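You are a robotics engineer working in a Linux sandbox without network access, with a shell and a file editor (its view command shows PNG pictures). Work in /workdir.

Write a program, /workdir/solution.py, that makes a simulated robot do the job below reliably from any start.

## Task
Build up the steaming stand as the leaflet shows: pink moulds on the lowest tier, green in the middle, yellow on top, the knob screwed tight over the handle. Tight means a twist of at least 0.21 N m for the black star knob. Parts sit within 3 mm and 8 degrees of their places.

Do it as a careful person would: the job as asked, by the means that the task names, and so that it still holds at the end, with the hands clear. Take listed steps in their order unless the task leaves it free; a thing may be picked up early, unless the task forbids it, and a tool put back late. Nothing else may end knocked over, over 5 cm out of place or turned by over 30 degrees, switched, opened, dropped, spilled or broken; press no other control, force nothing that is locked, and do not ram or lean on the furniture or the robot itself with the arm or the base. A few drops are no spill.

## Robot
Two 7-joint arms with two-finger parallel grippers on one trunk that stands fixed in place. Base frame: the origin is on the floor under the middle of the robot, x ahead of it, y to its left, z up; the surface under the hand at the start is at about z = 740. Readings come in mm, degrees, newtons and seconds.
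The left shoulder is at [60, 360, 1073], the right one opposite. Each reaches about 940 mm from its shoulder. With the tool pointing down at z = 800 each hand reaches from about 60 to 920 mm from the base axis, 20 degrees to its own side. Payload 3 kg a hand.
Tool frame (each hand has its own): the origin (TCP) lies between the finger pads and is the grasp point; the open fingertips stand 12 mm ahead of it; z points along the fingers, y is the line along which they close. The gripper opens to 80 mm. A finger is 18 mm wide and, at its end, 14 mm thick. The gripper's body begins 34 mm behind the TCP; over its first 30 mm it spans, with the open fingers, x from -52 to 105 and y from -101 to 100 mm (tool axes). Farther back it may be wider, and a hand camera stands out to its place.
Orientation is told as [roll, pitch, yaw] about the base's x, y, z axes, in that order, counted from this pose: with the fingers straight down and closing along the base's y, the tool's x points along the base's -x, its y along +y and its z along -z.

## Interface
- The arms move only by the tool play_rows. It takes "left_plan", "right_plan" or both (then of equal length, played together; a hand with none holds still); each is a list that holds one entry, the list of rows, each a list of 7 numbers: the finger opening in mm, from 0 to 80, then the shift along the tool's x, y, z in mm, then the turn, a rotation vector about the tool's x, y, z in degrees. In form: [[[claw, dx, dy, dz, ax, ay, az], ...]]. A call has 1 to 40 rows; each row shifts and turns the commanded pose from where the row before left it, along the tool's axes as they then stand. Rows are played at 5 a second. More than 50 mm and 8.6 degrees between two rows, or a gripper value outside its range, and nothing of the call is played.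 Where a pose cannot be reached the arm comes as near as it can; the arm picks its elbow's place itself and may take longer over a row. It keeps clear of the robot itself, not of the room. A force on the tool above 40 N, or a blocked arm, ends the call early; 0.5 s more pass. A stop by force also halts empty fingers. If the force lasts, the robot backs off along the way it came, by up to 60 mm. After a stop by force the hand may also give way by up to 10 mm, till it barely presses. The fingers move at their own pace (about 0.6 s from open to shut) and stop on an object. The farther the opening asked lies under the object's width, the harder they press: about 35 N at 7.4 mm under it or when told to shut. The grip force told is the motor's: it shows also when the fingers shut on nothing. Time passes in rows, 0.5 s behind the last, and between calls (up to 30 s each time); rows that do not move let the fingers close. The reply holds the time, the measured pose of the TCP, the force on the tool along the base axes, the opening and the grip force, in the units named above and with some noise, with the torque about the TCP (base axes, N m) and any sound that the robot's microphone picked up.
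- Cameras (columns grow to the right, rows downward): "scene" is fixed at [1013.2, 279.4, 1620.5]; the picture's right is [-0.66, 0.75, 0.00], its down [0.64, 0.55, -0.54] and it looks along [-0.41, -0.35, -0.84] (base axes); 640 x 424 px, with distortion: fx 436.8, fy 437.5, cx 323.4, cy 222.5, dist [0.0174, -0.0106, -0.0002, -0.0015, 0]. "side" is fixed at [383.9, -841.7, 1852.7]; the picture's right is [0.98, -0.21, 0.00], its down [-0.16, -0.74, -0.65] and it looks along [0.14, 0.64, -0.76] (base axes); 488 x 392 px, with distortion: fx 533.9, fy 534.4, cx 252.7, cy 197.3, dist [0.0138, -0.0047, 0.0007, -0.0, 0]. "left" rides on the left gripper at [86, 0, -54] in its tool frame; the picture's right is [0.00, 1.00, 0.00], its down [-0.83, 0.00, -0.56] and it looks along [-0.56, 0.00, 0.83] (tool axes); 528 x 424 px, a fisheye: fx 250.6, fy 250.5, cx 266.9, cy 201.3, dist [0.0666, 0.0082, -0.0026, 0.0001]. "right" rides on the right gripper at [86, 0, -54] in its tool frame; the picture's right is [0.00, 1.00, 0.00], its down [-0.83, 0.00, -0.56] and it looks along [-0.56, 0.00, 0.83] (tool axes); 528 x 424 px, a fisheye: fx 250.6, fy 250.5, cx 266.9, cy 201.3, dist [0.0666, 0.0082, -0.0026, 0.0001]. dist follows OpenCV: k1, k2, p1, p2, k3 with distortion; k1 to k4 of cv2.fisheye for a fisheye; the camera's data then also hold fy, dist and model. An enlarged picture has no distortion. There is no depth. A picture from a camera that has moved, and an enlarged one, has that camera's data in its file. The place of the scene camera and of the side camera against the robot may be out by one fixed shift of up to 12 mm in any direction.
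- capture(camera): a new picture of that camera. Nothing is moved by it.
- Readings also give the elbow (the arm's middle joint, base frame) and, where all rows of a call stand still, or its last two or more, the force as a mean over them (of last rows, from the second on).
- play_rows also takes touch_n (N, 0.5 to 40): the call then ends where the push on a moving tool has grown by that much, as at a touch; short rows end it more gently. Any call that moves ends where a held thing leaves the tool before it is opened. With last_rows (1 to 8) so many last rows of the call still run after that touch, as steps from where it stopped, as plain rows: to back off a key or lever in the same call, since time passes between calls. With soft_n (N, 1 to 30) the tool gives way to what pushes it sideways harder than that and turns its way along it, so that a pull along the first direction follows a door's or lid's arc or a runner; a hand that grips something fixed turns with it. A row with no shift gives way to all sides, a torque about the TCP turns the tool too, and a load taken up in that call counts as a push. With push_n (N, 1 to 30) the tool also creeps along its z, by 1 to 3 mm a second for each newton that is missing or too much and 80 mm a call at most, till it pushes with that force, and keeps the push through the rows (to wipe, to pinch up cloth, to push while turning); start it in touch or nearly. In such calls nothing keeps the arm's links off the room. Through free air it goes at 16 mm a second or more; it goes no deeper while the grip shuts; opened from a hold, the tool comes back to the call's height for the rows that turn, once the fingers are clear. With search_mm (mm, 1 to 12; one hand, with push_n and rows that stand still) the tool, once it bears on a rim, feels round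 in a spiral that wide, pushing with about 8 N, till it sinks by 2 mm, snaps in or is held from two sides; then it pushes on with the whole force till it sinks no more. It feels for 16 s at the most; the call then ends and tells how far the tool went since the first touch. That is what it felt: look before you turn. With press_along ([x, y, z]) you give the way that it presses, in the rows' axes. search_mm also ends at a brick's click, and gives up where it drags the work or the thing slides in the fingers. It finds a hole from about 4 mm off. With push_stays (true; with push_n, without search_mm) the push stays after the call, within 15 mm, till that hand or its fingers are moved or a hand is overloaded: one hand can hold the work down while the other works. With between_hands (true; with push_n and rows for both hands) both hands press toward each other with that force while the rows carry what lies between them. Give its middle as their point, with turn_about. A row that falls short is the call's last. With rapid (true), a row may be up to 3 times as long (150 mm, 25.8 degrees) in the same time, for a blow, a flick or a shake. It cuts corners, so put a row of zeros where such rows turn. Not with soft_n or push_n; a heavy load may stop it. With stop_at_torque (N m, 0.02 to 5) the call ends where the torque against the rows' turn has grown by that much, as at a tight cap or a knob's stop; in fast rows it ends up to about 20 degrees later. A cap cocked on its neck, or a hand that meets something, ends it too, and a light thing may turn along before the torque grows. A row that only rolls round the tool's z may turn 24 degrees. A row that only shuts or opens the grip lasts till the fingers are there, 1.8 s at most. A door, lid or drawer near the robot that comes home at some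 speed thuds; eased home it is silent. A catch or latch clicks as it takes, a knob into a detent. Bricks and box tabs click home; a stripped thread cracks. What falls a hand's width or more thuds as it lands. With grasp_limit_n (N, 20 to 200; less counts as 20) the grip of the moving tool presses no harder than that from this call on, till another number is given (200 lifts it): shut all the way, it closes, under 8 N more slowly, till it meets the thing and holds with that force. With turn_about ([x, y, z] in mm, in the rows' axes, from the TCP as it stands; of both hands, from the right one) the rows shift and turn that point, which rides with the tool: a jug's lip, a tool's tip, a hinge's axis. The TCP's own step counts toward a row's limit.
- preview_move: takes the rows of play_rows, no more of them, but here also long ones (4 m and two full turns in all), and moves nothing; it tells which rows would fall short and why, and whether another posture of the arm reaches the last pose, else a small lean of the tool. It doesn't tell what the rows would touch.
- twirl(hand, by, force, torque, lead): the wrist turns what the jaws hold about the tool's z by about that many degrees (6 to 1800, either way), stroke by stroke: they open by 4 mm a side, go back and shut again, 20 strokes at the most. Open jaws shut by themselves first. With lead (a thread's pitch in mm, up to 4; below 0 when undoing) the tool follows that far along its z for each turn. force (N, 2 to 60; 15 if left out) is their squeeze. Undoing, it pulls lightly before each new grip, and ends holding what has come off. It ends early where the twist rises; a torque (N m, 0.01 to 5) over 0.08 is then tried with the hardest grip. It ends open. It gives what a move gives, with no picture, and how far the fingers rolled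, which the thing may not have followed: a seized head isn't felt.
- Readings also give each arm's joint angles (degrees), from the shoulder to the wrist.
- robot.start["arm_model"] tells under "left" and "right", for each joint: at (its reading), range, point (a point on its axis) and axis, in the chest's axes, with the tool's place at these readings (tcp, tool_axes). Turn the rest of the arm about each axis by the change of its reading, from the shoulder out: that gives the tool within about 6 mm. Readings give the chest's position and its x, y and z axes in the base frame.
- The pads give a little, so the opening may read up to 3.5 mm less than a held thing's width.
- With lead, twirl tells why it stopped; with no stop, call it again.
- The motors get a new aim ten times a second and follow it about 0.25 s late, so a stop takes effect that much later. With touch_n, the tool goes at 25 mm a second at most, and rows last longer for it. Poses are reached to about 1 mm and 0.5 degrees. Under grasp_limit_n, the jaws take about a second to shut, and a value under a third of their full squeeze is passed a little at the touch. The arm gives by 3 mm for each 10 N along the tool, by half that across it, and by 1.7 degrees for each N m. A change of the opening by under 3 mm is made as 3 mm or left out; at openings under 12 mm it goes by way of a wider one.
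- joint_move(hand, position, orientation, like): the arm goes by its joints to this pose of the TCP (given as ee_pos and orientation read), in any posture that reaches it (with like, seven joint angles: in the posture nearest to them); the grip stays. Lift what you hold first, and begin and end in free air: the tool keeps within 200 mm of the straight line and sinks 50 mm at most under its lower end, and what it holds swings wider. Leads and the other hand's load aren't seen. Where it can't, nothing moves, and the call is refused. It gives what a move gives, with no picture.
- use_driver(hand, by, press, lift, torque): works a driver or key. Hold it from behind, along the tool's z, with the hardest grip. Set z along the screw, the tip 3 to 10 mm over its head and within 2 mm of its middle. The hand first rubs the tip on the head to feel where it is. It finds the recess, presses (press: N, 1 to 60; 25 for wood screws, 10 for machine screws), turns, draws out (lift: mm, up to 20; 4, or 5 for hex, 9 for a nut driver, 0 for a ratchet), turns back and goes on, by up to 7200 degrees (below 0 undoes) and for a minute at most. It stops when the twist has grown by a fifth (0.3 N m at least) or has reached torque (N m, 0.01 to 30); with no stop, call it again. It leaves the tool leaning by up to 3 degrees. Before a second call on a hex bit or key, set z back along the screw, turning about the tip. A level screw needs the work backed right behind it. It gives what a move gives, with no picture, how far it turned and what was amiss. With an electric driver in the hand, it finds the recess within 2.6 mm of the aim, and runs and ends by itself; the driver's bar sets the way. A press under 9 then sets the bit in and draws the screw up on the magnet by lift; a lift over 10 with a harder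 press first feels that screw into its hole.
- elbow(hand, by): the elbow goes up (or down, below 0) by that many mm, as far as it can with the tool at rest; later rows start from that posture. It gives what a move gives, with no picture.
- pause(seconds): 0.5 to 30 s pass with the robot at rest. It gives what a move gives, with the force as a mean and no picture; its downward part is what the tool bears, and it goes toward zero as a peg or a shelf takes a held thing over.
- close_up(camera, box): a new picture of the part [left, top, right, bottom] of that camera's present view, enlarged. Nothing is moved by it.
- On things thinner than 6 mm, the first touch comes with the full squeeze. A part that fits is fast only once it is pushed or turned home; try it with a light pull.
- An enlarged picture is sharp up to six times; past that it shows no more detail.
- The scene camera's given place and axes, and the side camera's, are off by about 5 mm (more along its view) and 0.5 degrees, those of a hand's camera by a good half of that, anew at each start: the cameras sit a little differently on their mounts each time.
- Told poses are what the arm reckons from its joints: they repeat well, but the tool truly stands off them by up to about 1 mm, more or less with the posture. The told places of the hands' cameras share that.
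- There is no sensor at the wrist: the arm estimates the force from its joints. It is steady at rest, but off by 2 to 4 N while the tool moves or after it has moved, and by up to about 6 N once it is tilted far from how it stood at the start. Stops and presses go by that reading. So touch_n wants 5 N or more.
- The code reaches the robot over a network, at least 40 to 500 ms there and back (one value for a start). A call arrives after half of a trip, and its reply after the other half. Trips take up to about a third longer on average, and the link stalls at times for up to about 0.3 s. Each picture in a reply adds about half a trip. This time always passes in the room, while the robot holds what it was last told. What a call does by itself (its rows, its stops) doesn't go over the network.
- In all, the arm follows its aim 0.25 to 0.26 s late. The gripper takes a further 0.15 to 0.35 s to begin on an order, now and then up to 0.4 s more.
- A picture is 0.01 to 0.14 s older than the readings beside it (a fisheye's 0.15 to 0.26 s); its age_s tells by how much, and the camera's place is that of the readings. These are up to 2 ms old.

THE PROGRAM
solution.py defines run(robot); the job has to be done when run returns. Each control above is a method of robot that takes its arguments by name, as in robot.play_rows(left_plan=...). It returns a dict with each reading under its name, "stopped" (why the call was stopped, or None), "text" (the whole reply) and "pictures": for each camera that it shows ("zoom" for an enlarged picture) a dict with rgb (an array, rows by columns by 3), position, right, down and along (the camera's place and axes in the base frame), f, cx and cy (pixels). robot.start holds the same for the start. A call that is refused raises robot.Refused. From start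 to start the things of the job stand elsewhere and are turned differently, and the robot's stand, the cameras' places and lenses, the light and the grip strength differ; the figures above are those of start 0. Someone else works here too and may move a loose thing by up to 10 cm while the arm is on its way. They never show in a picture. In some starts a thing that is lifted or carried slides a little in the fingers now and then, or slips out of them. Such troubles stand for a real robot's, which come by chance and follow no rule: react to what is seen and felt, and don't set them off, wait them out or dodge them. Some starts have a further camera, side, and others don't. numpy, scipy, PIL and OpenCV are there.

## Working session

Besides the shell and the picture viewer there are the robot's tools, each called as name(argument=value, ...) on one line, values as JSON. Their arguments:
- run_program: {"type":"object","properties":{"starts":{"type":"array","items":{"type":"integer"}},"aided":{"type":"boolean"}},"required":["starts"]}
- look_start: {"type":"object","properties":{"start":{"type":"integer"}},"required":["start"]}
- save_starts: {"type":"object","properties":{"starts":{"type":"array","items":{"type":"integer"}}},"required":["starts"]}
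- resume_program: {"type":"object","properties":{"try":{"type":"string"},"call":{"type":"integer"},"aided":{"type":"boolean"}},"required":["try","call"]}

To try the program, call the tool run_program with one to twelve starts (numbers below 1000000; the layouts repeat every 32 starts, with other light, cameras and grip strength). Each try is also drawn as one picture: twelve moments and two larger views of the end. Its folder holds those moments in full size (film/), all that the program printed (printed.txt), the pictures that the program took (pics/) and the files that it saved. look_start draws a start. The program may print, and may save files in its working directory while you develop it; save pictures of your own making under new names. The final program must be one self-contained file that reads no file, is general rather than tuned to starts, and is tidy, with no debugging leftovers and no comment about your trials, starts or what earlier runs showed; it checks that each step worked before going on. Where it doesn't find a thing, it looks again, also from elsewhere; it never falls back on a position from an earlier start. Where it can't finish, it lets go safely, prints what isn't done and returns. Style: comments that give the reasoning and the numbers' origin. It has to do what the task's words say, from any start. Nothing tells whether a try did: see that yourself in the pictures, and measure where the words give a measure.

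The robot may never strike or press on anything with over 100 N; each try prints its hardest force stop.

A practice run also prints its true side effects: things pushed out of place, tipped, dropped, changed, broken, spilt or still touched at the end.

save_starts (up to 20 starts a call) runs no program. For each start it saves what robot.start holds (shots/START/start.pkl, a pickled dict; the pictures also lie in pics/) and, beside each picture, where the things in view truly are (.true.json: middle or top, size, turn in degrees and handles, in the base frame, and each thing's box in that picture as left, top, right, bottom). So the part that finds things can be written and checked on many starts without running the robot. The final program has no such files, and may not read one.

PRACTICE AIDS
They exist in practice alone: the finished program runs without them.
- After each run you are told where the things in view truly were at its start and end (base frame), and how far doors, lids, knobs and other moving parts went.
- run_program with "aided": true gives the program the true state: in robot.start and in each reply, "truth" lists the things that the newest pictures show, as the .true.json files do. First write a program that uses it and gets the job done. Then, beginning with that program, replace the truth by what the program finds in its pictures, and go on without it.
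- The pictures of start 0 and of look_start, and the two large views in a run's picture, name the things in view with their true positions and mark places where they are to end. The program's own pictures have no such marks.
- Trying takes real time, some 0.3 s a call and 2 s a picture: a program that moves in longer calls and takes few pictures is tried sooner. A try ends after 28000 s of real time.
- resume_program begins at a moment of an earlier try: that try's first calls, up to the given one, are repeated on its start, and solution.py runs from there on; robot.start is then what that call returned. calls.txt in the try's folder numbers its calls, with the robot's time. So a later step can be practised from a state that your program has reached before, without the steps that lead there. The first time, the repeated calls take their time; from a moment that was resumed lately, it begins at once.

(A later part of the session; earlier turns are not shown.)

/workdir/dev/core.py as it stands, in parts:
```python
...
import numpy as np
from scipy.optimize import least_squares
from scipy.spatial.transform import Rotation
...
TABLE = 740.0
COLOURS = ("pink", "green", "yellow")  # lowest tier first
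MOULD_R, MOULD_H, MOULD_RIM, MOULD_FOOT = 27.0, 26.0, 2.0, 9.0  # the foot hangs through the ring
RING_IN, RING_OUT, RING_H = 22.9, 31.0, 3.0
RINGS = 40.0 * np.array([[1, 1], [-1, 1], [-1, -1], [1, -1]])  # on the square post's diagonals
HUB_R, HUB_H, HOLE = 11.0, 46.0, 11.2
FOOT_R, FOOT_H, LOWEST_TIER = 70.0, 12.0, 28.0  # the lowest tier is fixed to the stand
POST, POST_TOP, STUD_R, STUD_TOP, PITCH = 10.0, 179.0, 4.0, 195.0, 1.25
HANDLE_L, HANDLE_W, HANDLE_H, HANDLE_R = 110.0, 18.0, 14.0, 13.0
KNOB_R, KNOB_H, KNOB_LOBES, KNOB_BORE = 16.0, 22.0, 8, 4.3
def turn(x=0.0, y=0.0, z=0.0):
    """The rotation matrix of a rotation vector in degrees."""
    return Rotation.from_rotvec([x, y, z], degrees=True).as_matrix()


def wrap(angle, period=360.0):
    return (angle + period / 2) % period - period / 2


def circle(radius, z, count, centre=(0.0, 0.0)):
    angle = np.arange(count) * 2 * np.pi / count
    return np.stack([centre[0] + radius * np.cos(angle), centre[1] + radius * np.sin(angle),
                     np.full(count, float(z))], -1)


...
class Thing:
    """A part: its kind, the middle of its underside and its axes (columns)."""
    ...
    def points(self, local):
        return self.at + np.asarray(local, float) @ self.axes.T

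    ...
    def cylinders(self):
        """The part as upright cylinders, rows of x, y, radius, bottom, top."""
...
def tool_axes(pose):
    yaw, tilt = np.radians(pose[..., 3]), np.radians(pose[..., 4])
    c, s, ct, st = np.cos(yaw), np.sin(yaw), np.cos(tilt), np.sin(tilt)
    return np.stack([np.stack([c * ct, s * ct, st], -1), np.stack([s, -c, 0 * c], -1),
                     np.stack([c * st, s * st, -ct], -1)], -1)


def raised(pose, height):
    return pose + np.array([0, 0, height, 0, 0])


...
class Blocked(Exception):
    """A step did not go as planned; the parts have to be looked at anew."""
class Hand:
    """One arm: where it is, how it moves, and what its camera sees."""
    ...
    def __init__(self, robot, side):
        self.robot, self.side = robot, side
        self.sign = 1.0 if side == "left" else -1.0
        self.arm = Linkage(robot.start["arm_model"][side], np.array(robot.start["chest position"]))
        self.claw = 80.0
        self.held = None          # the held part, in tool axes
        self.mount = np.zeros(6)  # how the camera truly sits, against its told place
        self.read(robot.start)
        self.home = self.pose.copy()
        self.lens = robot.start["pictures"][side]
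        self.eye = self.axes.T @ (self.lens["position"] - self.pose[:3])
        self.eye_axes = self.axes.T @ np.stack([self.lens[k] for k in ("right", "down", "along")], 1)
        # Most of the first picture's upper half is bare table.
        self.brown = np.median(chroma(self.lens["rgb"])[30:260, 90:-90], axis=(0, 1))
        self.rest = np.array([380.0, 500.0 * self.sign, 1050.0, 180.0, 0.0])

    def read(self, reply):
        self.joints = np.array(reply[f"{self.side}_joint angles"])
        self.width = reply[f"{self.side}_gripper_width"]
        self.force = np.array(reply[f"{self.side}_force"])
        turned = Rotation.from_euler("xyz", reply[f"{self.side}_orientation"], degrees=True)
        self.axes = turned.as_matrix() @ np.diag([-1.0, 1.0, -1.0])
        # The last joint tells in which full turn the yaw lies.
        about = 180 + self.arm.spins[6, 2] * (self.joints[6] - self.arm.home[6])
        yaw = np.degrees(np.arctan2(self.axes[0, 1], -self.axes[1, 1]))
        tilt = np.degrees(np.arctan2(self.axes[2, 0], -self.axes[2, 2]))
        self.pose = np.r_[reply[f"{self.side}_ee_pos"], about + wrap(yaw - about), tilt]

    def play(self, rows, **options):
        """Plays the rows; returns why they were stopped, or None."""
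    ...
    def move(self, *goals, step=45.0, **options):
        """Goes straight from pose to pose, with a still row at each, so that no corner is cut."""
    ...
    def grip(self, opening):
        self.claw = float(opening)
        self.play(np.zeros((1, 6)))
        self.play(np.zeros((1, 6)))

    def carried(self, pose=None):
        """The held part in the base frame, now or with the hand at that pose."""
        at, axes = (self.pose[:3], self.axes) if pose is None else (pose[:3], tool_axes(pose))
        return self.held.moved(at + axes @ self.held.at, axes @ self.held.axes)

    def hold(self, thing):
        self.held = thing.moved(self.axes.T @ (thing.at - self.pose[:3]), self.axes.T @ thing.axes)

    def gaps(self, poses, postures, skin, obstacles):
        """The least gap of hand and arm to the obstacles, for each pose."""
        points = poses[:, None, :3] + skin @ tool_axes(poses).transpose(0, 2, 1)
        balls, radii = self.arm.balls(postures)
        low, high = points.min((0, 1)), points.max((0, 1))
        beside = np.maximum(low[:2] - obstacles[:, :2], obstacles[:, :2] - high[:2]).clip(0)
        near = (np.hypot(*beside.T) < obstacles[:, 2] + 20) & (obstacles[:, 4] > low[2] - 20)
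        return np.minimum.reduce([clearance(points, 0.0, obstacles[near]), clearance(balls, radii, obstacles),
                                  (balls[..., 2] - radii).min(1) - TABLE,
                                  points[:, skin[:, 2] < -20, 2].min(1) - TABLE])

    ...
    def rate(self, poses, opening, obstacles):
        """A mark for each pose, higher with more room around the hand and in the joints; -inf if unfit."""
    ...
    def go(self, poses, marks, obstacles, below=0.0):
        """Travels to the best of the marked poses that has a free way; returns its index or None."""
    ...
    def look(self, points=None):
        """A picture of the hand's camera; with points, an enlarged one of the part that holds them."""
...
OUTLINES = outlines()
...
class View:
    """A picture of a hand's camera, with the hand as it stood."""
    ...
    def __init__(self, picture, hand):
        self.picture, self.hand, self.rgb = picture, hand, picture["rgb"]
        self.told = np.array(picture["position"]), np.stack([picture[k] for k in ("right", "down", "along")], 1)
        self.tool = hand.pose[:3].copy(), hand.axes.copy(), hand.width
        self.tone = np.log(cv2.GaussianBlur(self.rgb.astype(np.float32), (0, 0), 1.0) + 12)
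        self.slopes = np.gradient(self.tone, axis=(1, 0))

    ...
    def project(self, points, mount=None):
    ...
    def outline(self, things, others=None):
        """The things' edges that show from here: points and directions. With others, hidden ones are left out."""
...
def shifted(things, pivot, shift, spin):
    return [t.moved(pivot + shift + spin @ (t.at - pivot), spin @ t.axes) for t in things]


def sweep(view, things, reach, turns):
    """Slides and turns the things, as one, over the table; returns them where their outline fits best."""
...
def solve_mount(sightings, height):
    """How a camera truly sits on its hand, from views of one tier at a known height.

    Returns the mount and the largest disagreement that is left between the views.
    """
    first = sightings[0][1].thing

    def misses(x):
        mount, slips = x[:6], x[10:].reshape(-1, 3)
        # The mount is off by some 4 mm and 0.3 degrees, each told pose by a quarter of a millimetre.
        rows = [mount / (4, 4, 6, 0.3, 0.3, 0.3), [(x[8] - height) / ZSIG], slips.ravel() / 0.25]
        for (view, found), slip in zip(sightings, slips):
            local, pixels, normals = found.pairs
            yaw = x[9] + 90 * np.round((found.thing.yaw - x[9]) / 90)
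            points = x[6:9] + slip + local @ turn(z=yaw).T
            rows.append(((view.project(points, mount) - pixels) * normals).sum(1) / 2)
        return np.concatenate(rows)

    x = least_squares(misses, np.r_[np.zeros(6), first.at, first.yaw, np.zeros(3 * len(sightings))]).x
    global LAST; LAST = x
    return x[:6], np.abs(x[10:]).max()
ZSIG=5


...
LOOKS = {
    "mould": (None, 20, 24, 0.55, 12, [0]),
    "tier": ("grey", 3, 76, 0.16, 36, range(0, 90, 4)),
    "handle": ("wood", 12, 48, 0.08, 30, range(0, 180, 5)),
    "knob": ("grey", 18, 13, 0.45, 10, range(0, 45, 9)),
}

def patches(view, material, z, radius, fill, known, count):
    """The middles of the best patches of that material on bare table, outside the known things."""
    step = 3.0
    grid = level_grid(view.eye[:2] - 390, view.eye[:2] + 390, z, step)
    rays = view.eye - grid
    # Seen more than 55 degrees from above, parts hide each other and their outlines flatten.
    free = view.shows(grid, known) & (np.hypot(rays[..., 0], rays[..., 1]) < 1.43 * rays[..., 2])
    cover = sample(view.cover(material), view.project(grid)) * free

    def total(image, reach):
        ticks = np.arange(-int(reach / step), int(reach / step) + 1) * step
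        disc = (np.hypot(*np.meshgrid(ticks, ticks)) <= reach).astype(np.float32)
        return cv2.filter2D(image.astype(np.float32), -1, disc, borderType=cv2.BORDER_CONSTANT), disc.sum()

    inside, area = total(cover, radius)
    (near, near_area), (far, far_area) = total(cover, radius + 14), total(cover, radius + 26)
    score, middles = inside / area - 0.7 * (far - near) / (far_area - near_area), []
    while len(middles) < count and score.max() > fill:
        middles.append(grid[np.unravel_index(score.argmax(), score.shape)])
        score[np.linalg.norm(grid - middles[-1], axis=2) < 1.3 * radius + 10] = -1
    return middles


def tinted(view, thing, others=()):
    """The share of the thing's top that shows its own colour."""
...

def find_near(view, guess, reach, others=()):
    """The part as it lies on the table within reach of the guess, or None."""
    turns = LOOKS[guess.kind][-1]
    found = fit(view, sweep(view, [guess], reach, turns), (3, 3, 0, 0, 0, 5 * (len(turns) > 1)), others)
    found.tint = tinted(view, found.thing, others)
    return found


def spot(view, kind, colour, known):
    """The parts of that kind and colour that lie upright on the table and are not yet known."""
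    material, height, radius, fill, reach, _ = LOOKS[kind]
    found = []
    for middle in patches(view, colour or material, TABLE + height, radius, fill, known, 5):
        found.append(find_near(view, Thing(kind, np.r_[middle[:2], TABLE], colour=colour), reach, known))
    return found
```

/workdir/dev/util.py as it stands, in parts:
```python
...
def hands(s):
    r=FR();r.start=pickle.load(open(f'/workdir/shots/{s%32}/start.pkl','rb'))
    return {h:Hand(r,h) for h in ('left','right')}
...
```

```bash
cd /workdir; python3 - <<'E'
p='/workdir/dev/src/30_vision.py';s=open(p).read()
s=s.replace('''    Returns the mount and the largest disagreement that is left between the views.
''','''    Returns the mount, how much too high the arm tells its own place, and the largest
    disagreement that is left between the views.
''')
s=s.replace("(x[8] - height) / ZSIG]","(x[8] - height) / 1.5]").replace('''    global LAST; LAST = x
    return x[:6], np.abs(x[10:]).max()
ZSIG=5
''','''    return x[:6], x[8] - height, np.abs(x[10:]).max()
''')
s=s.replace('''        self.told = np.array(picture["position"]), np.stack([picture[k] for k in ("right", "down", "along")], 1)
''','''        self.told = (picture["position"] - np.array([0, 0, hand.bias]),
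                     np.stack([picture[k] for k in ("right", "down", "along")], 1))
''')
a=s.index('def find_near');
s=s[:a]+'''def find_near(view, guess, reach, others=()):
    """The part as it lies within reach of the guess, or None."""
    turns = LOOKS[guess.kind][-1]
    found = fit(view, sweep(view, [guess], reach, turns), (3, 3, 0, 0, 0, 5 * (len(turns) > 1)), others)
    sure = found.sight > 0.45 and found.match > SURE[guess.kind] and tinted(view, found.thing, others) > 0.4
    return found.thing if sure else None


def spot(view, kind, colour, count, known):
    """Up to count parts of that kind and colour that lie upright on the table and are not yet known."""
    material, height, radius, fill, reach, _ = LOOKS[kind]
    found = []
    for middle in patches(view, colour or material, TABLE + height, radius, fill, known, count + 3):
        guess, closer = Thing(kind, np.r_[middle[:2], TABLE], colour=colour), view
        if len(found) == count or overlaps(guess, known + found):
            continue
        if kind in ("handle", "knob"):  # other things look much like these unless they are enlarged
            closer = view.hand.look(circle(radius + reach, middle[2], 12, middle))
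        thing = find_near(closer, guess, reach, known)
        if thing and not overlaps(thing, known + found):
            found.append(thing)
    return found


def overlaps(thing, others):
    """Whether the thing's middle lies within one of the others."""
    return any((np.hypot(*(c[:, :2] - thing.at[:2]).T) < c[:, 2]).any() for c in map(Thing.cylinders, others))
'''
s=s.replace('''

def patches(''','''# The least share of a part's outline that must match. The true part gives 0.7 or more.
SURE = {"mould": 0.45, "tier": 0.58, "handle": 0.55, "knob": 0.55, "post": 0.5}


def patches(''')
open(p,'w').write(s)

p='/workdir/dev/src/20_motion.py';s=open(p).read()
s=s.replace('''        self.read(robot.start)
''','''        self.bias = 0.0           # by how much the arm tells its place too high
        self.read(robot.start)
''')
s=s.replace('''about + wrap(yaw - about), tilt]
''','''about + wrap(yaw - about), tilt]
        self.pose[2] -= self.bias
''')
s=s.replace('''    def gaps(self''','''    def poses_for(self, held, place, period):
        """The poses that bring a part, held so, upright to that place, in any of its turns by period."""
        tilt = np.degrees(np.arctan2(held.axes[0, 2], -held.axes[2, 2]))
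        twist = held.moved(axes=tool_axes(np.array([0, 0, 0, 0, tilt])) @ held.axes).yaw
        yaws = place.yaw - twist + period * np.arange(-720 // period, 900 // period)
        yaws = yaws[np.abs(yaws - (180 - 75 * self.sign)) <= 200]  # the last joint's range, and the arm's swing
        poses = np.c_[np.zeros((len(yaws), 3)), yaws, np.full(len(yaws), tilt)]
        poses[:, :3] = place.at - tool_axes(poses) @ held.at
        return poses

    def nearest(self, poses):
        return poses[np.abs(poses[:, 3] - self.pose[3]).argmin()]

    def gaps(self''')
open(p,'w').write(s)
E
cat > dev/src/40_job.py <<'E'


# ---------------------------------------------------------------------------------------------
# The job.
# ---------------------------------------------------------------------------------------------
@dataclass
class Grasp:
    """How a kind of part is taken."""
    width: float    # between the pads
    opening: float  # of the fingers while they come and go
    floor: float    # height on the part that the fingertips stay above
    tilts: dict     # the tilts to choose from, each with what it costs against the best
    twists: tuple   # turns of the part against the hand
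    period: float   # turn after which the part may be taken the same way again
    seat_period: float  # and after which it fits its place again


GRASPS = {
    # Leaning away from the post gives the hand room there, and the arm a longer reach.
    "mould": Grasp(2 * MOULD_R, 64, MOULD_FOOT + 2.5, {35: 0, 25: 1, 45: 2, 12: 3, 0: 3, 53: 4}, (0,), 10, 10),
    # At about 50 degrees the post rises between the palm and the camera, so that a tier can be
    # carried all the way down it.
    "tier": Grasp(2 * HUB_R, 40, HUB_H - 22, {50: 0, 53: 0.5}, range(0, 90, 10), 90, 90),
    "handle": Grasp(2 * HANDLE_R, 44, 2.5, {35: 0, 25: 1, 12: 2, 0: 2, 45: 3}, (0, -12, 12), 180, 90),
    # The wrist can only screw about the tool's z, so the knob goes on with the hand upright.
    "knob": Grasp(1.85 * KNOB_R, 46, 8.0, {0: 0, 20: 1, 35: 1, 48: 2}, (22.5,), 45, 15),
}
HOVER = 55.0  # above a grip: the fingertips then clear everything on the table


def grips(kind):
    """The ways to hold such a part: the part in tool axes, and the cost of each way."""
    grasp, ways = GRASPS[kind], []
    for tilt, cost in grasp.tilts.items():
        axes = tool_axes(np.array([0, 0, 0, 0, tilt]))
        # The part's axis runs through the pads' middle, 3 mm ahead of the TCP; their lowest
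        # corner lies 9 mm from there along both x and z.
        height = grasp.floor + 9 * (abs(axes[2, 0]) + abs(axes[2, 2]))
        ways += [(Thing(kind, np.array([0, 0, 3]) - axes[2] * height, axes.T @ turn(z=twist)), cost + abs(twist) * 0.05 * (kind == "handle"))
                 for twist in grasp.twists]
    return ways


class Job:
    def __init__(self, robot):
        self.robot = robot
        self.hands = [Hand(robot, "right"), Hand(robot, "left")]
        self.stand = []  # the post with its foot, its fixed tier, then each part as it is put on
        self.loose = []  # the parts that lie on the table
        self.span = None  # of the parts on the table: least y, greatest y, greatest x

    # ----- What is known of the table -----

    def needed(self):
        """How many of each part are still off the stand."""
        counts = {("tier", ""): 3, **{("mould", colour): 4 for colour in COLOURS}, ("handle", ""): 1, ("knob", ""): 1}
        return {key: n - sum((t.kind, t.colour) == key for t in self.stand) for key, n in counts.items()}

    def missing(self):
        counts = {key: n - sum((t.kind, t.colour) == key for t in self.loose) for key, n in self.needed().items()}
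        return {key: n for key, n in counts.items() if n > 0}

    def others(self, *but):
        return [thing for thing in self.stand + self.loose if thing not in but]

    def obstacles(self, *but):
        rows = [thing.cylinders() for thing in self.others(*but)]
        if self.span is None:  # until the table is surveyed, anything low may be anywhere
            return np.vstack(rows + [[600, 0, 2000, TABLE, TABLE + 70]])
        # Other people's things stand around the parts' patch; a cylinder this wide acts as a wall.
        right, left, far, wide = *self.span, 1e4
        return np.vstack(rows + [[600, right - 110 - wide, wide, TABLE, TABLE + 40],
                                 [600, left + 110 + wide, wide, TABLE, TABLE + 70],
                                 [far + 90 + wide, 0, wide, TABLE, TABLE + 120]])

    def top(self):
        """The highest tier so far, with the moulds in it."""
        first = max(k for k, thing in enumerate(self.stand) if thing.kind == "tier")
        return [thing for thing in self.stand[first:] if thing.kind in ("tier", "mould")]

    def follow(self, before, after):
        """Moves the whole stand as one of its parts was seen to have moved."""
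        spin = turn(z=wrap(after.yaw - before.yaw))
        for thing, moved in zip(self.stand, shifted(self.stand, before.at, (after.at - before.at) * (1, 1, 0), spin)):
            thing.at, thing.axes = moved.at, moved.axes

    # ----- Looking -----

    def use(self, hand):
        """Clears the way for this hand by sending the other to rest."""
        for other in self.hands:
            if other is not hand and np.linalg.norm(other.pose[:3] - other.rest[:3]) > 20:
                self.park(other)

    def park(self, hand):
        if hand.go(hand.rest[None], np.zeros(1), self.obstacles()) is None:
            raise Blocked(f"the {hand.side} arm finds no way to its resting place")

    def face(self, hand, point, distance=330, yaw=None, tilt=25):
        self.use(hand)
        return hand.face(np.array(point, float), distance, self.obstacles(), hand.pose[3] if yaw is None else yaw, tilt)

    def views(self, near=None):
        """Pictures of the table from above, one place after another; with near, the nearest first."""
        places = [(820, -170), (480, -190), (480, 170), (820, 170), (650, 300), (400, 0), (650, -350), (860, 0),
                  (650, 0), (330, -300), (330, 300), (820, -380), (820, 330)]
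        if near is not None:
            places = sorted([tuple(near[:2])] + places, key=lambda place: np.linalg.norm(place - near[:2]))
        for x, y in places:
            for hand in sorted(self.hands, key=lambda hand: -hand.sign * y):
                if self.face(hand, (x, y, TABLE), yaw=180 - hand.sign * np.interp(x, (500, 750), (30, 190))):
                    yield hand.look()
                    break

    def survey(self, near=None):
        """Looks about until every part that is off the stand is known."""
        for view in self.views(near):
            for (kind, colour), count in self.missing().items():
                self.loose += spot(view, kind, colour, count, self.others())
            if not self.missing():
                break
        rows = np.vstack([thing.at for thing in self.others()])
        span = rows[:, 1].min(), rows[:, 1].max(), rows[:, 0].max()
        self.span = span if self.span is None else (min(span[0], self.span[0]), *np.maximum(span, self.span)[1:])

    def see_stand(self, view, reach=0, held=()):
        """Fits the top tier near where it was last seen and moves the stand there; False if it is not there."""
        top = self.top()
        guess = sweep(view, top, reach, range(-44, 45, 4) if reach > 20 else (-4, 0, 4)) if reach else top
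        found = fit(view, guess, (4, 4, 0, 0, 0, 4), self.others(*top) + list(held))
        if found.sight < 0.15 or found.match < SURE["tier"]:
            return False
        self.follow(top[0], found.thing)
        return True

    def search_stand(self, view):
        """Looks for the stand anywhere in the picture."""
        if not self.stand:
            self.stand = [Thing("post", np.array([0, 0, TABLE])), Thing("tier", np.array([0, 0, TABLE + LOWEST_TIER]))]
        before = self.stand[0].moved()
        for middle in patches(view, None, (TABLE + self.top()[0].at[2]) / 2, 60, 0.4, [], 4):
            self.follow(self.stand[0], before.moved(middle))
            if self.see_stand(view, 45):
                return True
        self.follow(self.stand[0], before)
        return False

    def find_stand(self):
        if not any(self.search_stand(view) for view in self.views(self.stand[0].at)):
            raise Unfinished("the stand cannot be found")

    def calibrate(self, hand):
        """Finds how the hand's camera truly sits, by viewing the lowest tier from all sides."""
        for _ in range(3):
            sightings = []
            for yaw, tilt, distance in ((10, 0, 270), (100, 25, 330), (200, 0, 270), (200, 45, 250)):
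                tier = self.stand[1]
                if not self.face(hand, tier.at, distance, 180 - hand.sign * yaw, tilt):
                    continue
                view = hand.look(circle(95, tier.at[2], 12, tier.at))
                found = fit(view, sweep(view, [tier], 16, (-4, 0, 4)), (3, 3, 8, 1, 1, 3), self.stand[:1])
                if found.match < SURE["tier"]:
                    self.find_stand()
                    break
                sightings.append((view, found))
            if len(sightings) >= 3:
                mount, bias, discord = solve_mount(sightings, TABLE + LOWEST_TIER)
                if discord < 1.0:  # more means that the stand was moved between the views
                    hand.mount, hand.bias = mount, bias
                    hand.pose[2] -= bias
                    return
        raise Unfinished(f"the {hand.side} camera cannot be calibrated")

    # ----- Choosing -----

    def best_marks(self, hand, ways, place, period, obstacles):
        """For each way to hold a part, the mark of the best pose that has it at that place."""
        sets = [hand.poses_for(held, place, period) for held, _ in ways]
        marks = hand.rate(np.vstack(sets), GRASPS[place.kind].opening, obstacles)
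        return np.array([m.max(initial=-np.inf) for m in np.split(marks, np.cumsum([len(s) for s in sets])[:-1])])

    def options(self, things, seats):
        """The marks for taking each thing to each seat, by [thing, seat, hand, way to hold it]."""
        kind = things[0].kind
        grasp, ways = GRASPS[kind], grips(kind)
        takes = np.array([[self.best_marks(hand, ways, thing, grasp.period, self.obstacles(thing))
                           for hand in self.hands] for thing in things])
        puts = np.array([[self.best_marks(hand, ways, seat, grasp.seat_period, self.obstacles())
                          for hand in self.hands] for seat in seats])
        costs = np.array([cost for _, cost in ways])
        if kind == "knob":
            puts[..., costs > 0] = -np.inf
        takes, puts = takes[:, None], puts[None]
        return np.minimum(takes, puts) + 0.2 * (takes + puts) - costs, takes[:, 0]

    def choose(self, things, seats):
        """The next thing, seat, hand and grip, such that the other things can still reach the other seats."""
        marks, takes = self.options(things, seats)
        best = marks.max((2, 3)).clip(-100)
        pairs = [pair for pair in zip(*linear_sum_assignment(-best)) if best[pair] > -100]
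        if not pairs:
            return None
        # The hardest pair goes first, while the tier is still empty around its seat.
        pair = min(pairs, key=lambda pair: best[pair])
        hand, way = np.unravel_index(marks[pair].argmax(), marks[pair].shape)
        return things[pair[0]], seats[pair[1]], self.hands[hand], grips(things[0].kind)[way][0]

    # ----- Taking and putting down -----

    def approach(self, hand, held, place, period, obstacles, height, but=()):
        """Travels to that height above the best pose that has the held part at that place."""
        poses = hand.poses_for(held, place, period)
        marks = hand.rate(poses, GRASPS[place.kind].opening, self.obstacles(*but)) - 0.01 * np.abs(poses[:, 3] - hand.pose[3])
        if hand.go(raised(poses, height), marks, obstacles, height) is None:
            raise Blocked(f"the {hand.side} arm finds no way with the {place.name}")

    def pick(self, hand, thing, held):
        grasp = GRASPS[thing.kind]
        self.use(hand)
        hand.claw = 80.0
        self.approach(hand, held, thing, grasp.period, self.obstacles(), HOVER, [thing])
        reach = np.abs(OUTLINES[thing.kind][:, :2]).max() + 14
        view = hand.look(np.vstack([circle(reach, z, 12, thing.at) for z in (thing.at[2], thing.at[2] + 26)]))
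        found = find_near(view, thing, 12, self.others(thing))
        if not found:
            self.loose.remove(thing)
            raise Blocked(f"the {thing.name} is no longer where it was seen")
        thing.at, thing.axes = found.at, found.axes
        pose = hand.nearest(hand.poses_for(held, thing, grasp.period))
        hand.claw = grasp.opening
        hand.move(raised(pose, HOVER - 15))
        if hand.move(pose, touch_n=TOUCH):
            raise Blocked(f"the fingers met something on their way down to the {thing.name}")
        hand.grip(0)
        if not -4.5 < hand.width - grasp.width < 3:  # the pads give by up to 3.5 mm
            raise Blocked(f"the fingers shut to {hand.width:.0f} mm, not on the {thing.name}")
        hand.hold(thing)
        hand.held.at[1] = 0  # the fingers have centred it
        self.loose.remove(thing)

    def see_held(self, hand, view=None):
        """Measures how the part sits in the fingers, in which it may have slid or swung."""
        part = hand.carried()
        view = view or hand.look(part.points(OUTLINES[part.kind][:, :3]))
        for spread in ((3, 0.7, 3, 1, 4, 3), (10, 0.7, 12, 1, 25, 6)):
            found = fit(view, [part], spread, (), hand.pose[3])
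            if found.match > SURE[part.kind] + 0.1:
                hand.hold(found.thing)
                return
        raise Blocked(f"the {part.name} does not sit in the fingers as it should")

    def release(self, hand):
        """Opens the fingers and lifts them clear; returns the part as it was let go."""
        part = hand.carried()
        hand.held = None
        hand.grip(GRASPS[part.kind].opening)
        hand.move(raised(hand.pose, HOVER))
        return part

    def seat_mould(self, hand, ring):
        def seat():
            return Thing("mould", self.top()[0].points([*ring, RING_H - MOULD_FOOT]), colour=hand.held.colour)

        self.approach(hand, hand.held, seat(), 10, self.obstacles(), 45)
        tier = self.top()[0]
        view = hand.look(np.vstack([circle(90, tier.at[2], 12, tier.at), hand.carried().points(circle(40, MOULD_H, 12))]))
        self.see_held(hand, view)
        if not self.see_stand(view, held=[hand.carried()]):
            raise Blocked("the stand is no longer where it was seen")
        # Let go just above the ring: a press on one ring could tip the stand.
        pose = hand.nearest(hand.poses_for(hand.held, seat(), 10))
        hand.move(raised(pose, 25))
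        place = seat()
        if hand.move(raised(pose, 0.6), touch_n=TOUCH) and hand.pose[2] > pose[2] + 2.5:
            raise Blocked(f"the {place.name} met something on its way into the ring")
        self.release(hand)
        view = hand.look(circle(95, tier.at[2] + 10, 12, tier.at))
        self.see_stand(view, held=[place])
        found = fit(view, [place], (4, 4, 4, 5, 5, 0), self.others())
        log("seated", found.match, found.thing.at - self.top()[0].points([*ring, RING_H - MOULD_FOOT]), found.thing.lean)
        self.stand.append(place.moved(np.r_[found.thing.at[:2], place.at[2]]))

    def see_post(self, hand):
        post = self.stand[0]
        view = hand.look(np.vstack([circle(12, post.at[2] + z, 8, post.at) for z in (POST_TOP, STUD_TOP)]))
        found = fit(view, [post], (4, 4, 0, 0, 0, 2), self.others(post))
        if found.match < SURE["post"]:
            raise Blocked("the post is no longer where it was seen")
        self.follow(post, found.thing)

    def line_up(self, hand, height):
        """Brings the held part's hole over the stud; returns the pose that has it on the post at that height."""
        kind, post = hand.held.kind, self.stand[0]
        period, above = GRASPS[kind].seat_period, STUD_TOP + 12 - height

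        def seat():
            return Thing(kind, post.at + (0, 0, height), post.axes)

        # First the hand stands aside, so that its camera sees the stud through a ring or past the part.
        poses = hand.poses_for(hand.held, seat(), period)
        marks = hand.rate(poses, GRASPS[kind].opening, self.obstacles()) - 0.01 * np.abs(poses[:, 3] - hand.pose[3])
        aside = raised(poses, above)
        for pose in aside:
            eye = pose[:3] + tool_axes(pose) @ hand.eye
            windows = hand.carried(pose).points(WINDOWS[kind])
            ray = windows[np.linalg.norm(windows - eye, axis=1).argmin()] - eye
            pose[:2] += post.at[:2] - (eye + ray * (post.at[2] + STUD_TOP - eye[2]) / ray[2])[:2]
        if hand.go(aside, marks, self.obstacles()) is None:
            raise Blocked(f"the {hand.side} arm finds no way to the post with the {kind}")
        self.see_held(hand)
        self.see_post(hand)
        pose = hand.nearest(hand.poses_for(hand.held, seat(), period))
        hand.move(raised(pose, above))
        hand.move(raised(pose, above - 8))
        return pose


WINDOWS = {"tier": np.c_[RINGS, np.zeros(4)], "knob": circle(70, 0, 72),
           "handle": [(x, y, 0) for x in (-40, 40) for y in (-27, 27)]}
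TOUCH = 7.0  # the force reading wanders by up to 4 N on the move


class Unfinished(Exception):
    """The job cannot go on."""


def log(*a):
    print(*a)
E
sed -i 's/^from scipy.optimize import least_squares/from scipy.optimize import least_squares, linear_sum_assignment/' dev/src/10_parts.py
cat > dev/tails/debug.py <<'E'


import time as _time, pickle as _pickle
from PIL import Image as _Image
np.set_printoptions(suppress=True,precision=2,linewidth=170)
_LOG=open('log.txt','w');_N=[0];_FITS=[]
def log(*a):
    print(*[round(float(x),2) if isinstance(x,(float,np.floating)) else x for x in a],file=_LOG,flush=True)
_fit=fit
def fit(view,things,spread,others=(),bearing=0.0):
    f=_fit(view,things,spread,others,bearing);_N[0]+=1;n=_N[0]
    log(f'fit {n}',view.hand.side,things[0].name,len(things),'m',float(f.match),'s',float(f.sight),'at',f.thing.at,'yaw',float(f.thing.yaw),'lean',float(f.thing.lean),'d',f.thing.at-things[0].at)
    if SAVE and (view.picture.get('model')!='fisheye' or len(things)>1):
        im=(255*(view.rgb/255.)**0.75).astype(np.uint8).copy()
        for u,w in view.project(view.outline(f.things,others)[0]):
            if abs(u)<3000 and abs(w)<3000: cv2.circle(im,(int(u*8),int(w*8)),8,(255,0,0),-1,cv2.LINE_AA,3)
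        cv2.putText(im,f'{n} {things[0].name} {f.match:.2f} {f.sight:.2f}',(4,34),0,0.6,(0,255,255),1,cv2.LINE_AA)
        _Image.fromarray(im).save(f'fit{n:03d}.jpg',quality=88)
        h=view.hand
        _pickle.dump((view.picture,view.tool,h.side,h.mount,h.bias,h.brown,[(t.kind,t.at,t.axes,t.colour) for t in things],spread,[(t.kind,t.at,t.axes,t.colour) for t in others],bearing),open(f'fit{n:03d}.pkl','wb'))
    return f
SAVE=True
_play=Hand.play
def _p(self,rows,**o):
    r=_play(self,rows,**o);log('  play',self.side,len(rows),o or '','->',self.pose,'w',float(self.width),'F',self.force,r or '');return r
Hand.play=_p
E
cat > dev/tails/t1.py <<'E'
def begin(robot):
    J=Job(robot)
    ok=any(J.search_stand(View(h.lens,h)) for h in J.hands)
    log('stand',ok,J.stand[0].at)
    for h in J.hands[::-1]:
        J.calibrate(h);log('mount',h.side,h.mount,h.bias)
    J.survey()
    log('missing',J.missing(),J.span)
    for t in J.loose: log(t.name,t.at,t.yaw)
    return J
def run(robot):
    J=begin(robot)
    rings=list(RINGS)
    for k in range(4):
        things=[t for t in J.loose if t.colour=='pink']
        seats=[Thing('mould',J.top()[0].points([*r,RING_H-MOULD_FOOT])) for r in rings]
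        t,s,h,g=J.choose(things,seats);r=rings.pop(seats.index(s))
        J.pick(h,t,g);J.seat_mould(h,r)
    things=[t for t in J.loose if t.kind=='tier'];post=J.stand[0]
    t,s,h,g=J.choose(things,[Thing('tier',post.at+(0,0,LOWEST_TIER+HUB_H),post.axes)])
    J.pick(h,t,g)
    pose=J.line_up(h,LOWEST_TIER+HUB_H);log('goal',pose)
    h.move(pose,touch_n=TOUCH)
    h.look()
E
cat > dev/build.sh <<'E'
#!/bin/bash
# build.sh [tails...]
cd /workdir
cat dev/src/*.py > dev/core.py
cp dev/core.py solution.py
for t in "$@"; do cat dev/tails/$t.py >> solution.py; done
python3 -c "import ast;ast.parse(open('solution.py').read())" && wc -l solution.py
E
dev/build.sh debug t1
```

```text
1152 solution.py
```

run_program(starts=[1], aided=true)

```text
start 1: the program crashed; ended at 182 s after 112 calls; force stops 0; side effects: ss pink0 is still touched; picture: runs/012_start1/film.png
truly, at the start (base frame, mm): steaming stand base middle [666.0, -139.0, 837.0], turned -91.0 degrees; pink nest mould middle [471.0, -121.0, 753.0], turned -141.0 degrees; pink nest mould middle [855.0, -400.0, 753.0], turned -82.0 degrees; pink nest mould middle [723.0, 124.0, 753.0], turned 93.0 degrees; pink nest mould middle [372.0, -253.0, 753.0], turned 63.0 degrees; steaming tier middle [851.0, 0.0, 763.0], turned -90.0 degrees; green nest mould middle [649.0, 101.0, 753.0], turned -91.0 degrees; green nest mould middle [615.0, -411.0, 753.0], turned -5.0 degrees; green nest mould middle [708.0, -276.0, 753.0], turned 51.0 degrees; green nest mould middle [731.0, 15.0, 753.0], turned 111.0 degrees; steaming tier middle [851.0, -260.0, 763.0], turned -90.0 degrees; yellow nest mould middle [544.0, -5.0, 753.0], turned -78.0 degrees; yellow nest mould middle [557.0,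 -285.0, 753.0], turned 63.0 degrees; yellow nest mould middle [748.0, -414.0, 753.0], turned -89.0 degrees; yellow nest mould middle [632.0, -5.0, 753.0], turned 95.0 degrees; wooden lifting handle middle [449.0, 4.0, 747.0], turned -73.0 degrees
truly, at the end (base frame, mm): steaming stand base middle [579.0, -161.0, 837.0], turned -97.0 degrees; pink nest mould middle [624.0, -126.0, 776.0], turned 37.0 degrees; pink nest mould middle [855.0, -400.0, 753.0], turned -82.0 degrees; pink nest mould middle [544.0, -116.0, 775.0], turned 73.0 degrees; pink nest mould middle [372.0, -253.0, 753.0], turned 63.0 degrees; steaming tier middle [851.0, 0.0, 763.0], turned -90.0 degrees; green nest mould middle [649.0, 101.0, 753.0], turned -91.0 degrees; green nest mould middle [615.0, -411.0, 753.0], turned -5.0 degrees; green nest mould middle [708.0, -276.0, 753.0], turned 51.0 degrees; green nest mould middle [731.0, 15.0, 753.0], turned 111.0 degrees; steaming tier middle [851.0, -260.0, 763.0], turned -90.0 degrees; yellow nest mould middle [544.0, -5.0, 753.0], turned -78.0 degrees; yellow nest mould middle [557.0, -285.0, 753.0], turned 63.0 degrees; yellow nest mould middle [748.0, -414.0, 753.0], turned -89.0 degrees; yellow nest mould middle [632.0, -5.0, 753.0], turned 95.0 degrees; wooden lifting handle middle [449.0, 4.0, 747.0], turned -73.0 degrees
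Traceback (most recent call last):
  File "solution.py", line 1146, in run
    J.pick(h,t,g);J.seat_mould(h,r)
                  ~~~~~~~~~~~~^^^^^
  File "solution.py", line 1049, in seat_mould
    raise Blocked(f"the {place.name} met something on its way into the ring")
<run_path>.Blocked: the pink mould met something on its way into the ring
```

```bash
cd /workdir; ls; ls dev dev/src dev/tails; wc -l dev/src/* dev/tails/*; cat dev/build.sh; cat dev/src/10_parts.py
```

```text
dev
pics
runs
shots
solution.py
start0
view
dev:
ba.py
ba2.pkl
ba2.py
build.sh
core.py
det.pkl
hand.py
kin.py
lib0.py
meas.py
meas2.py
mont.py
mounts.pkl
sheet.py
src
t_arm.py
t_cal.py
t_col.py
t_cov.py
t_det.py
t_plan.py
tails
util.py

dev/src:
10_parts.py
20_motion.py
30_vision.py
40_job.py

dev/tails:
debug.py
gather.py
t1.py
   89 dev/src/10_parts.py
  310 dev/src/20_motion.py
  375 dev/src/30_vision.py
  328 dev/src/40_job.py
   26 dev/tails/debug.py
   33 dev/tails/gather.py
   24 dev/tails/t1.py
 1185 total
#!/bin/bash
# build.sh [tails...]
cd /workdir
cat dev/src/*.py > dev/core.py
cp dev/core.py solution.py
for t in "$@"; do cat dev/tails/$t.py >> solution.py; done
python3 -c "import ast;ast.parse(open('solution.py').read())" && wc -l solution.py
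"""Builds up the steaming stand in the leaflet's order.

Four pink moulds, a tier, four green moulds, a tier, four yellow moulds, the handle, the knob.
Every part is found in the hand cameras' pictures, looked at again just before it is gripped,
measured in the fingers just before it is set down, and checked once it is let go.
Units are mm, degrees and newtons; places are in the robot's base frame.
"""
from dataclasses import dataclass, field, replace

import cv2
import numpy as np
from scipy.optimize import least_squares, linear_sum_assignment
from scipy.spatial.transform import Rotation

# ---------------------------------------------------------------------------------------------
# The parts. Sizes are measured from enlarged pictures; heights count from a part's underside.
# ---------------------------------------------------------------------------------------------
TABLE = 740.0
COLOURS = ("pink", "green", "yellow")  # lowest tier first

MOULD_R, MOULD_H, MOULD_RIM, MOULD_FOOT = 27.0, 26.0, 2.0, 9.0  # the foot hangs through the ring
RING_IN, RING_OUT, RING_H = 22.9, 31.0, 3.0
RINGS = 40.0 * np.array([[1, 1], [-1, 1], [-1, -1], [1, -1]])  # on the square post's diagonals
HUB_R, HUB_H, HOLE = 11.0, 46.0, 11.2
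FOOT_R, FOOT_H, LOWEST_TIER = 70.0, 12.0, 28.0  # the lowest tier is fixed to the stand
POST, POST_TOP, STUD_R, STUD_TOP, PITCH = 10.0, 179.0, 4.0, 195.0, 1.25
HANDLE_L, HANDLE_W, HANDLE_H, HANDLE_R = 110.0, 18.0, 14.0, 13.0
KNOB_R, KNOB_H, KNOB_LOBES, KNOB_BORE = 16.0, 22.0, 8, 4.3


def turn(x=0.0, y=0.0, z=0.0):
    """The rotation matrix of a rotation vector in degrees."""
    return Rotation.from_rotvec([x, y, z], degrees=True).as_matrix()


def wrap(angle, period=360.0):
    return (angle + period / 2) % period - period / 2


def circle(radius, z, count, centre=(0.0, 0.0)):
    angle = np.arange(count) * 2 * np.pi / count
    return np.stack([centre[0] + radius * np.cos(angle), centre[1] + radius * np.sin(angle),
                     np.full(count, float(z))], -1)


@dataclass(eq=False)
class Thing:
    """A part: its kind, the middle of its underside and its axes (columns)."""
    kind: str
    at: np.ndarray
    axes: np.ndarray = field(default_factory=lambda: np.eye(3))
    colour: str = ""

    @property
    def name(self):
        return f"{self.colour} {self.kind}".strip()

    @property
    def yaw(self):
        return np.degrees(np.arctan2(self.axes[1, 0], self.axes[0, 0]))

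    @property
    def lean(self):
        return np.degrees(np.arccos(np.clip(self.axes[2, 2], -1, 1)))

    def points(self, local):
        return self.at + np.asarray(local, float) @ self.axes.T

    def moved(self, at=None, axes=None):
        return replace(self, at=self.at if at is None else np.array(at, float),
                       axes=self.axes if axes is None else axes)

    def cylinders(self):
        """The part as upright cylinders, rows of x, y, radius, bottom, top."""
        local = np.array(SOLIDS[self.kind])
        low = self.points(np.c_[local[:, :2], local[:, 3]])
        high = self.points(np.c_[local[:, :2], local[:, 4]])
        rise = local[:, 2] * np.sin(np.radians(self.lean))
        return np.c_[(low + high)[:, :2] / 2, local[:, 2],
                     np.minimum(low, high)[:, 2] - rise, np.maximum(low, high)[:, 2] + rise]


SOLIDS = {
    "mould": [(0, 0, MOULD_R, MOULD_FOOT, MOULD_H), (0, 0, RING_IN - 1, 0, MOULD_FOOT)],
    "tier": [(0, 0, HUB_R, 0, HUB_H)] + [(x, y, RING_OUT, 0, RING_H) for x, y in RINGS],
    "post": [(0, 0, FOOT_R, 0, FOOT_H), (0, 0, POST / 2 ** 0.5, 0, POST_TOP), (0, 0, STUD_R, 0, STUD_TOP)],
    "handle": [(x, 0, HANDLE_R, 0, HANDLE_H) for x in (-46, -30, -15, 0, 15, 30, 46)],
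    "knob": [(0, 0, KNOB_R, 0, KNOB_H)],
}
```

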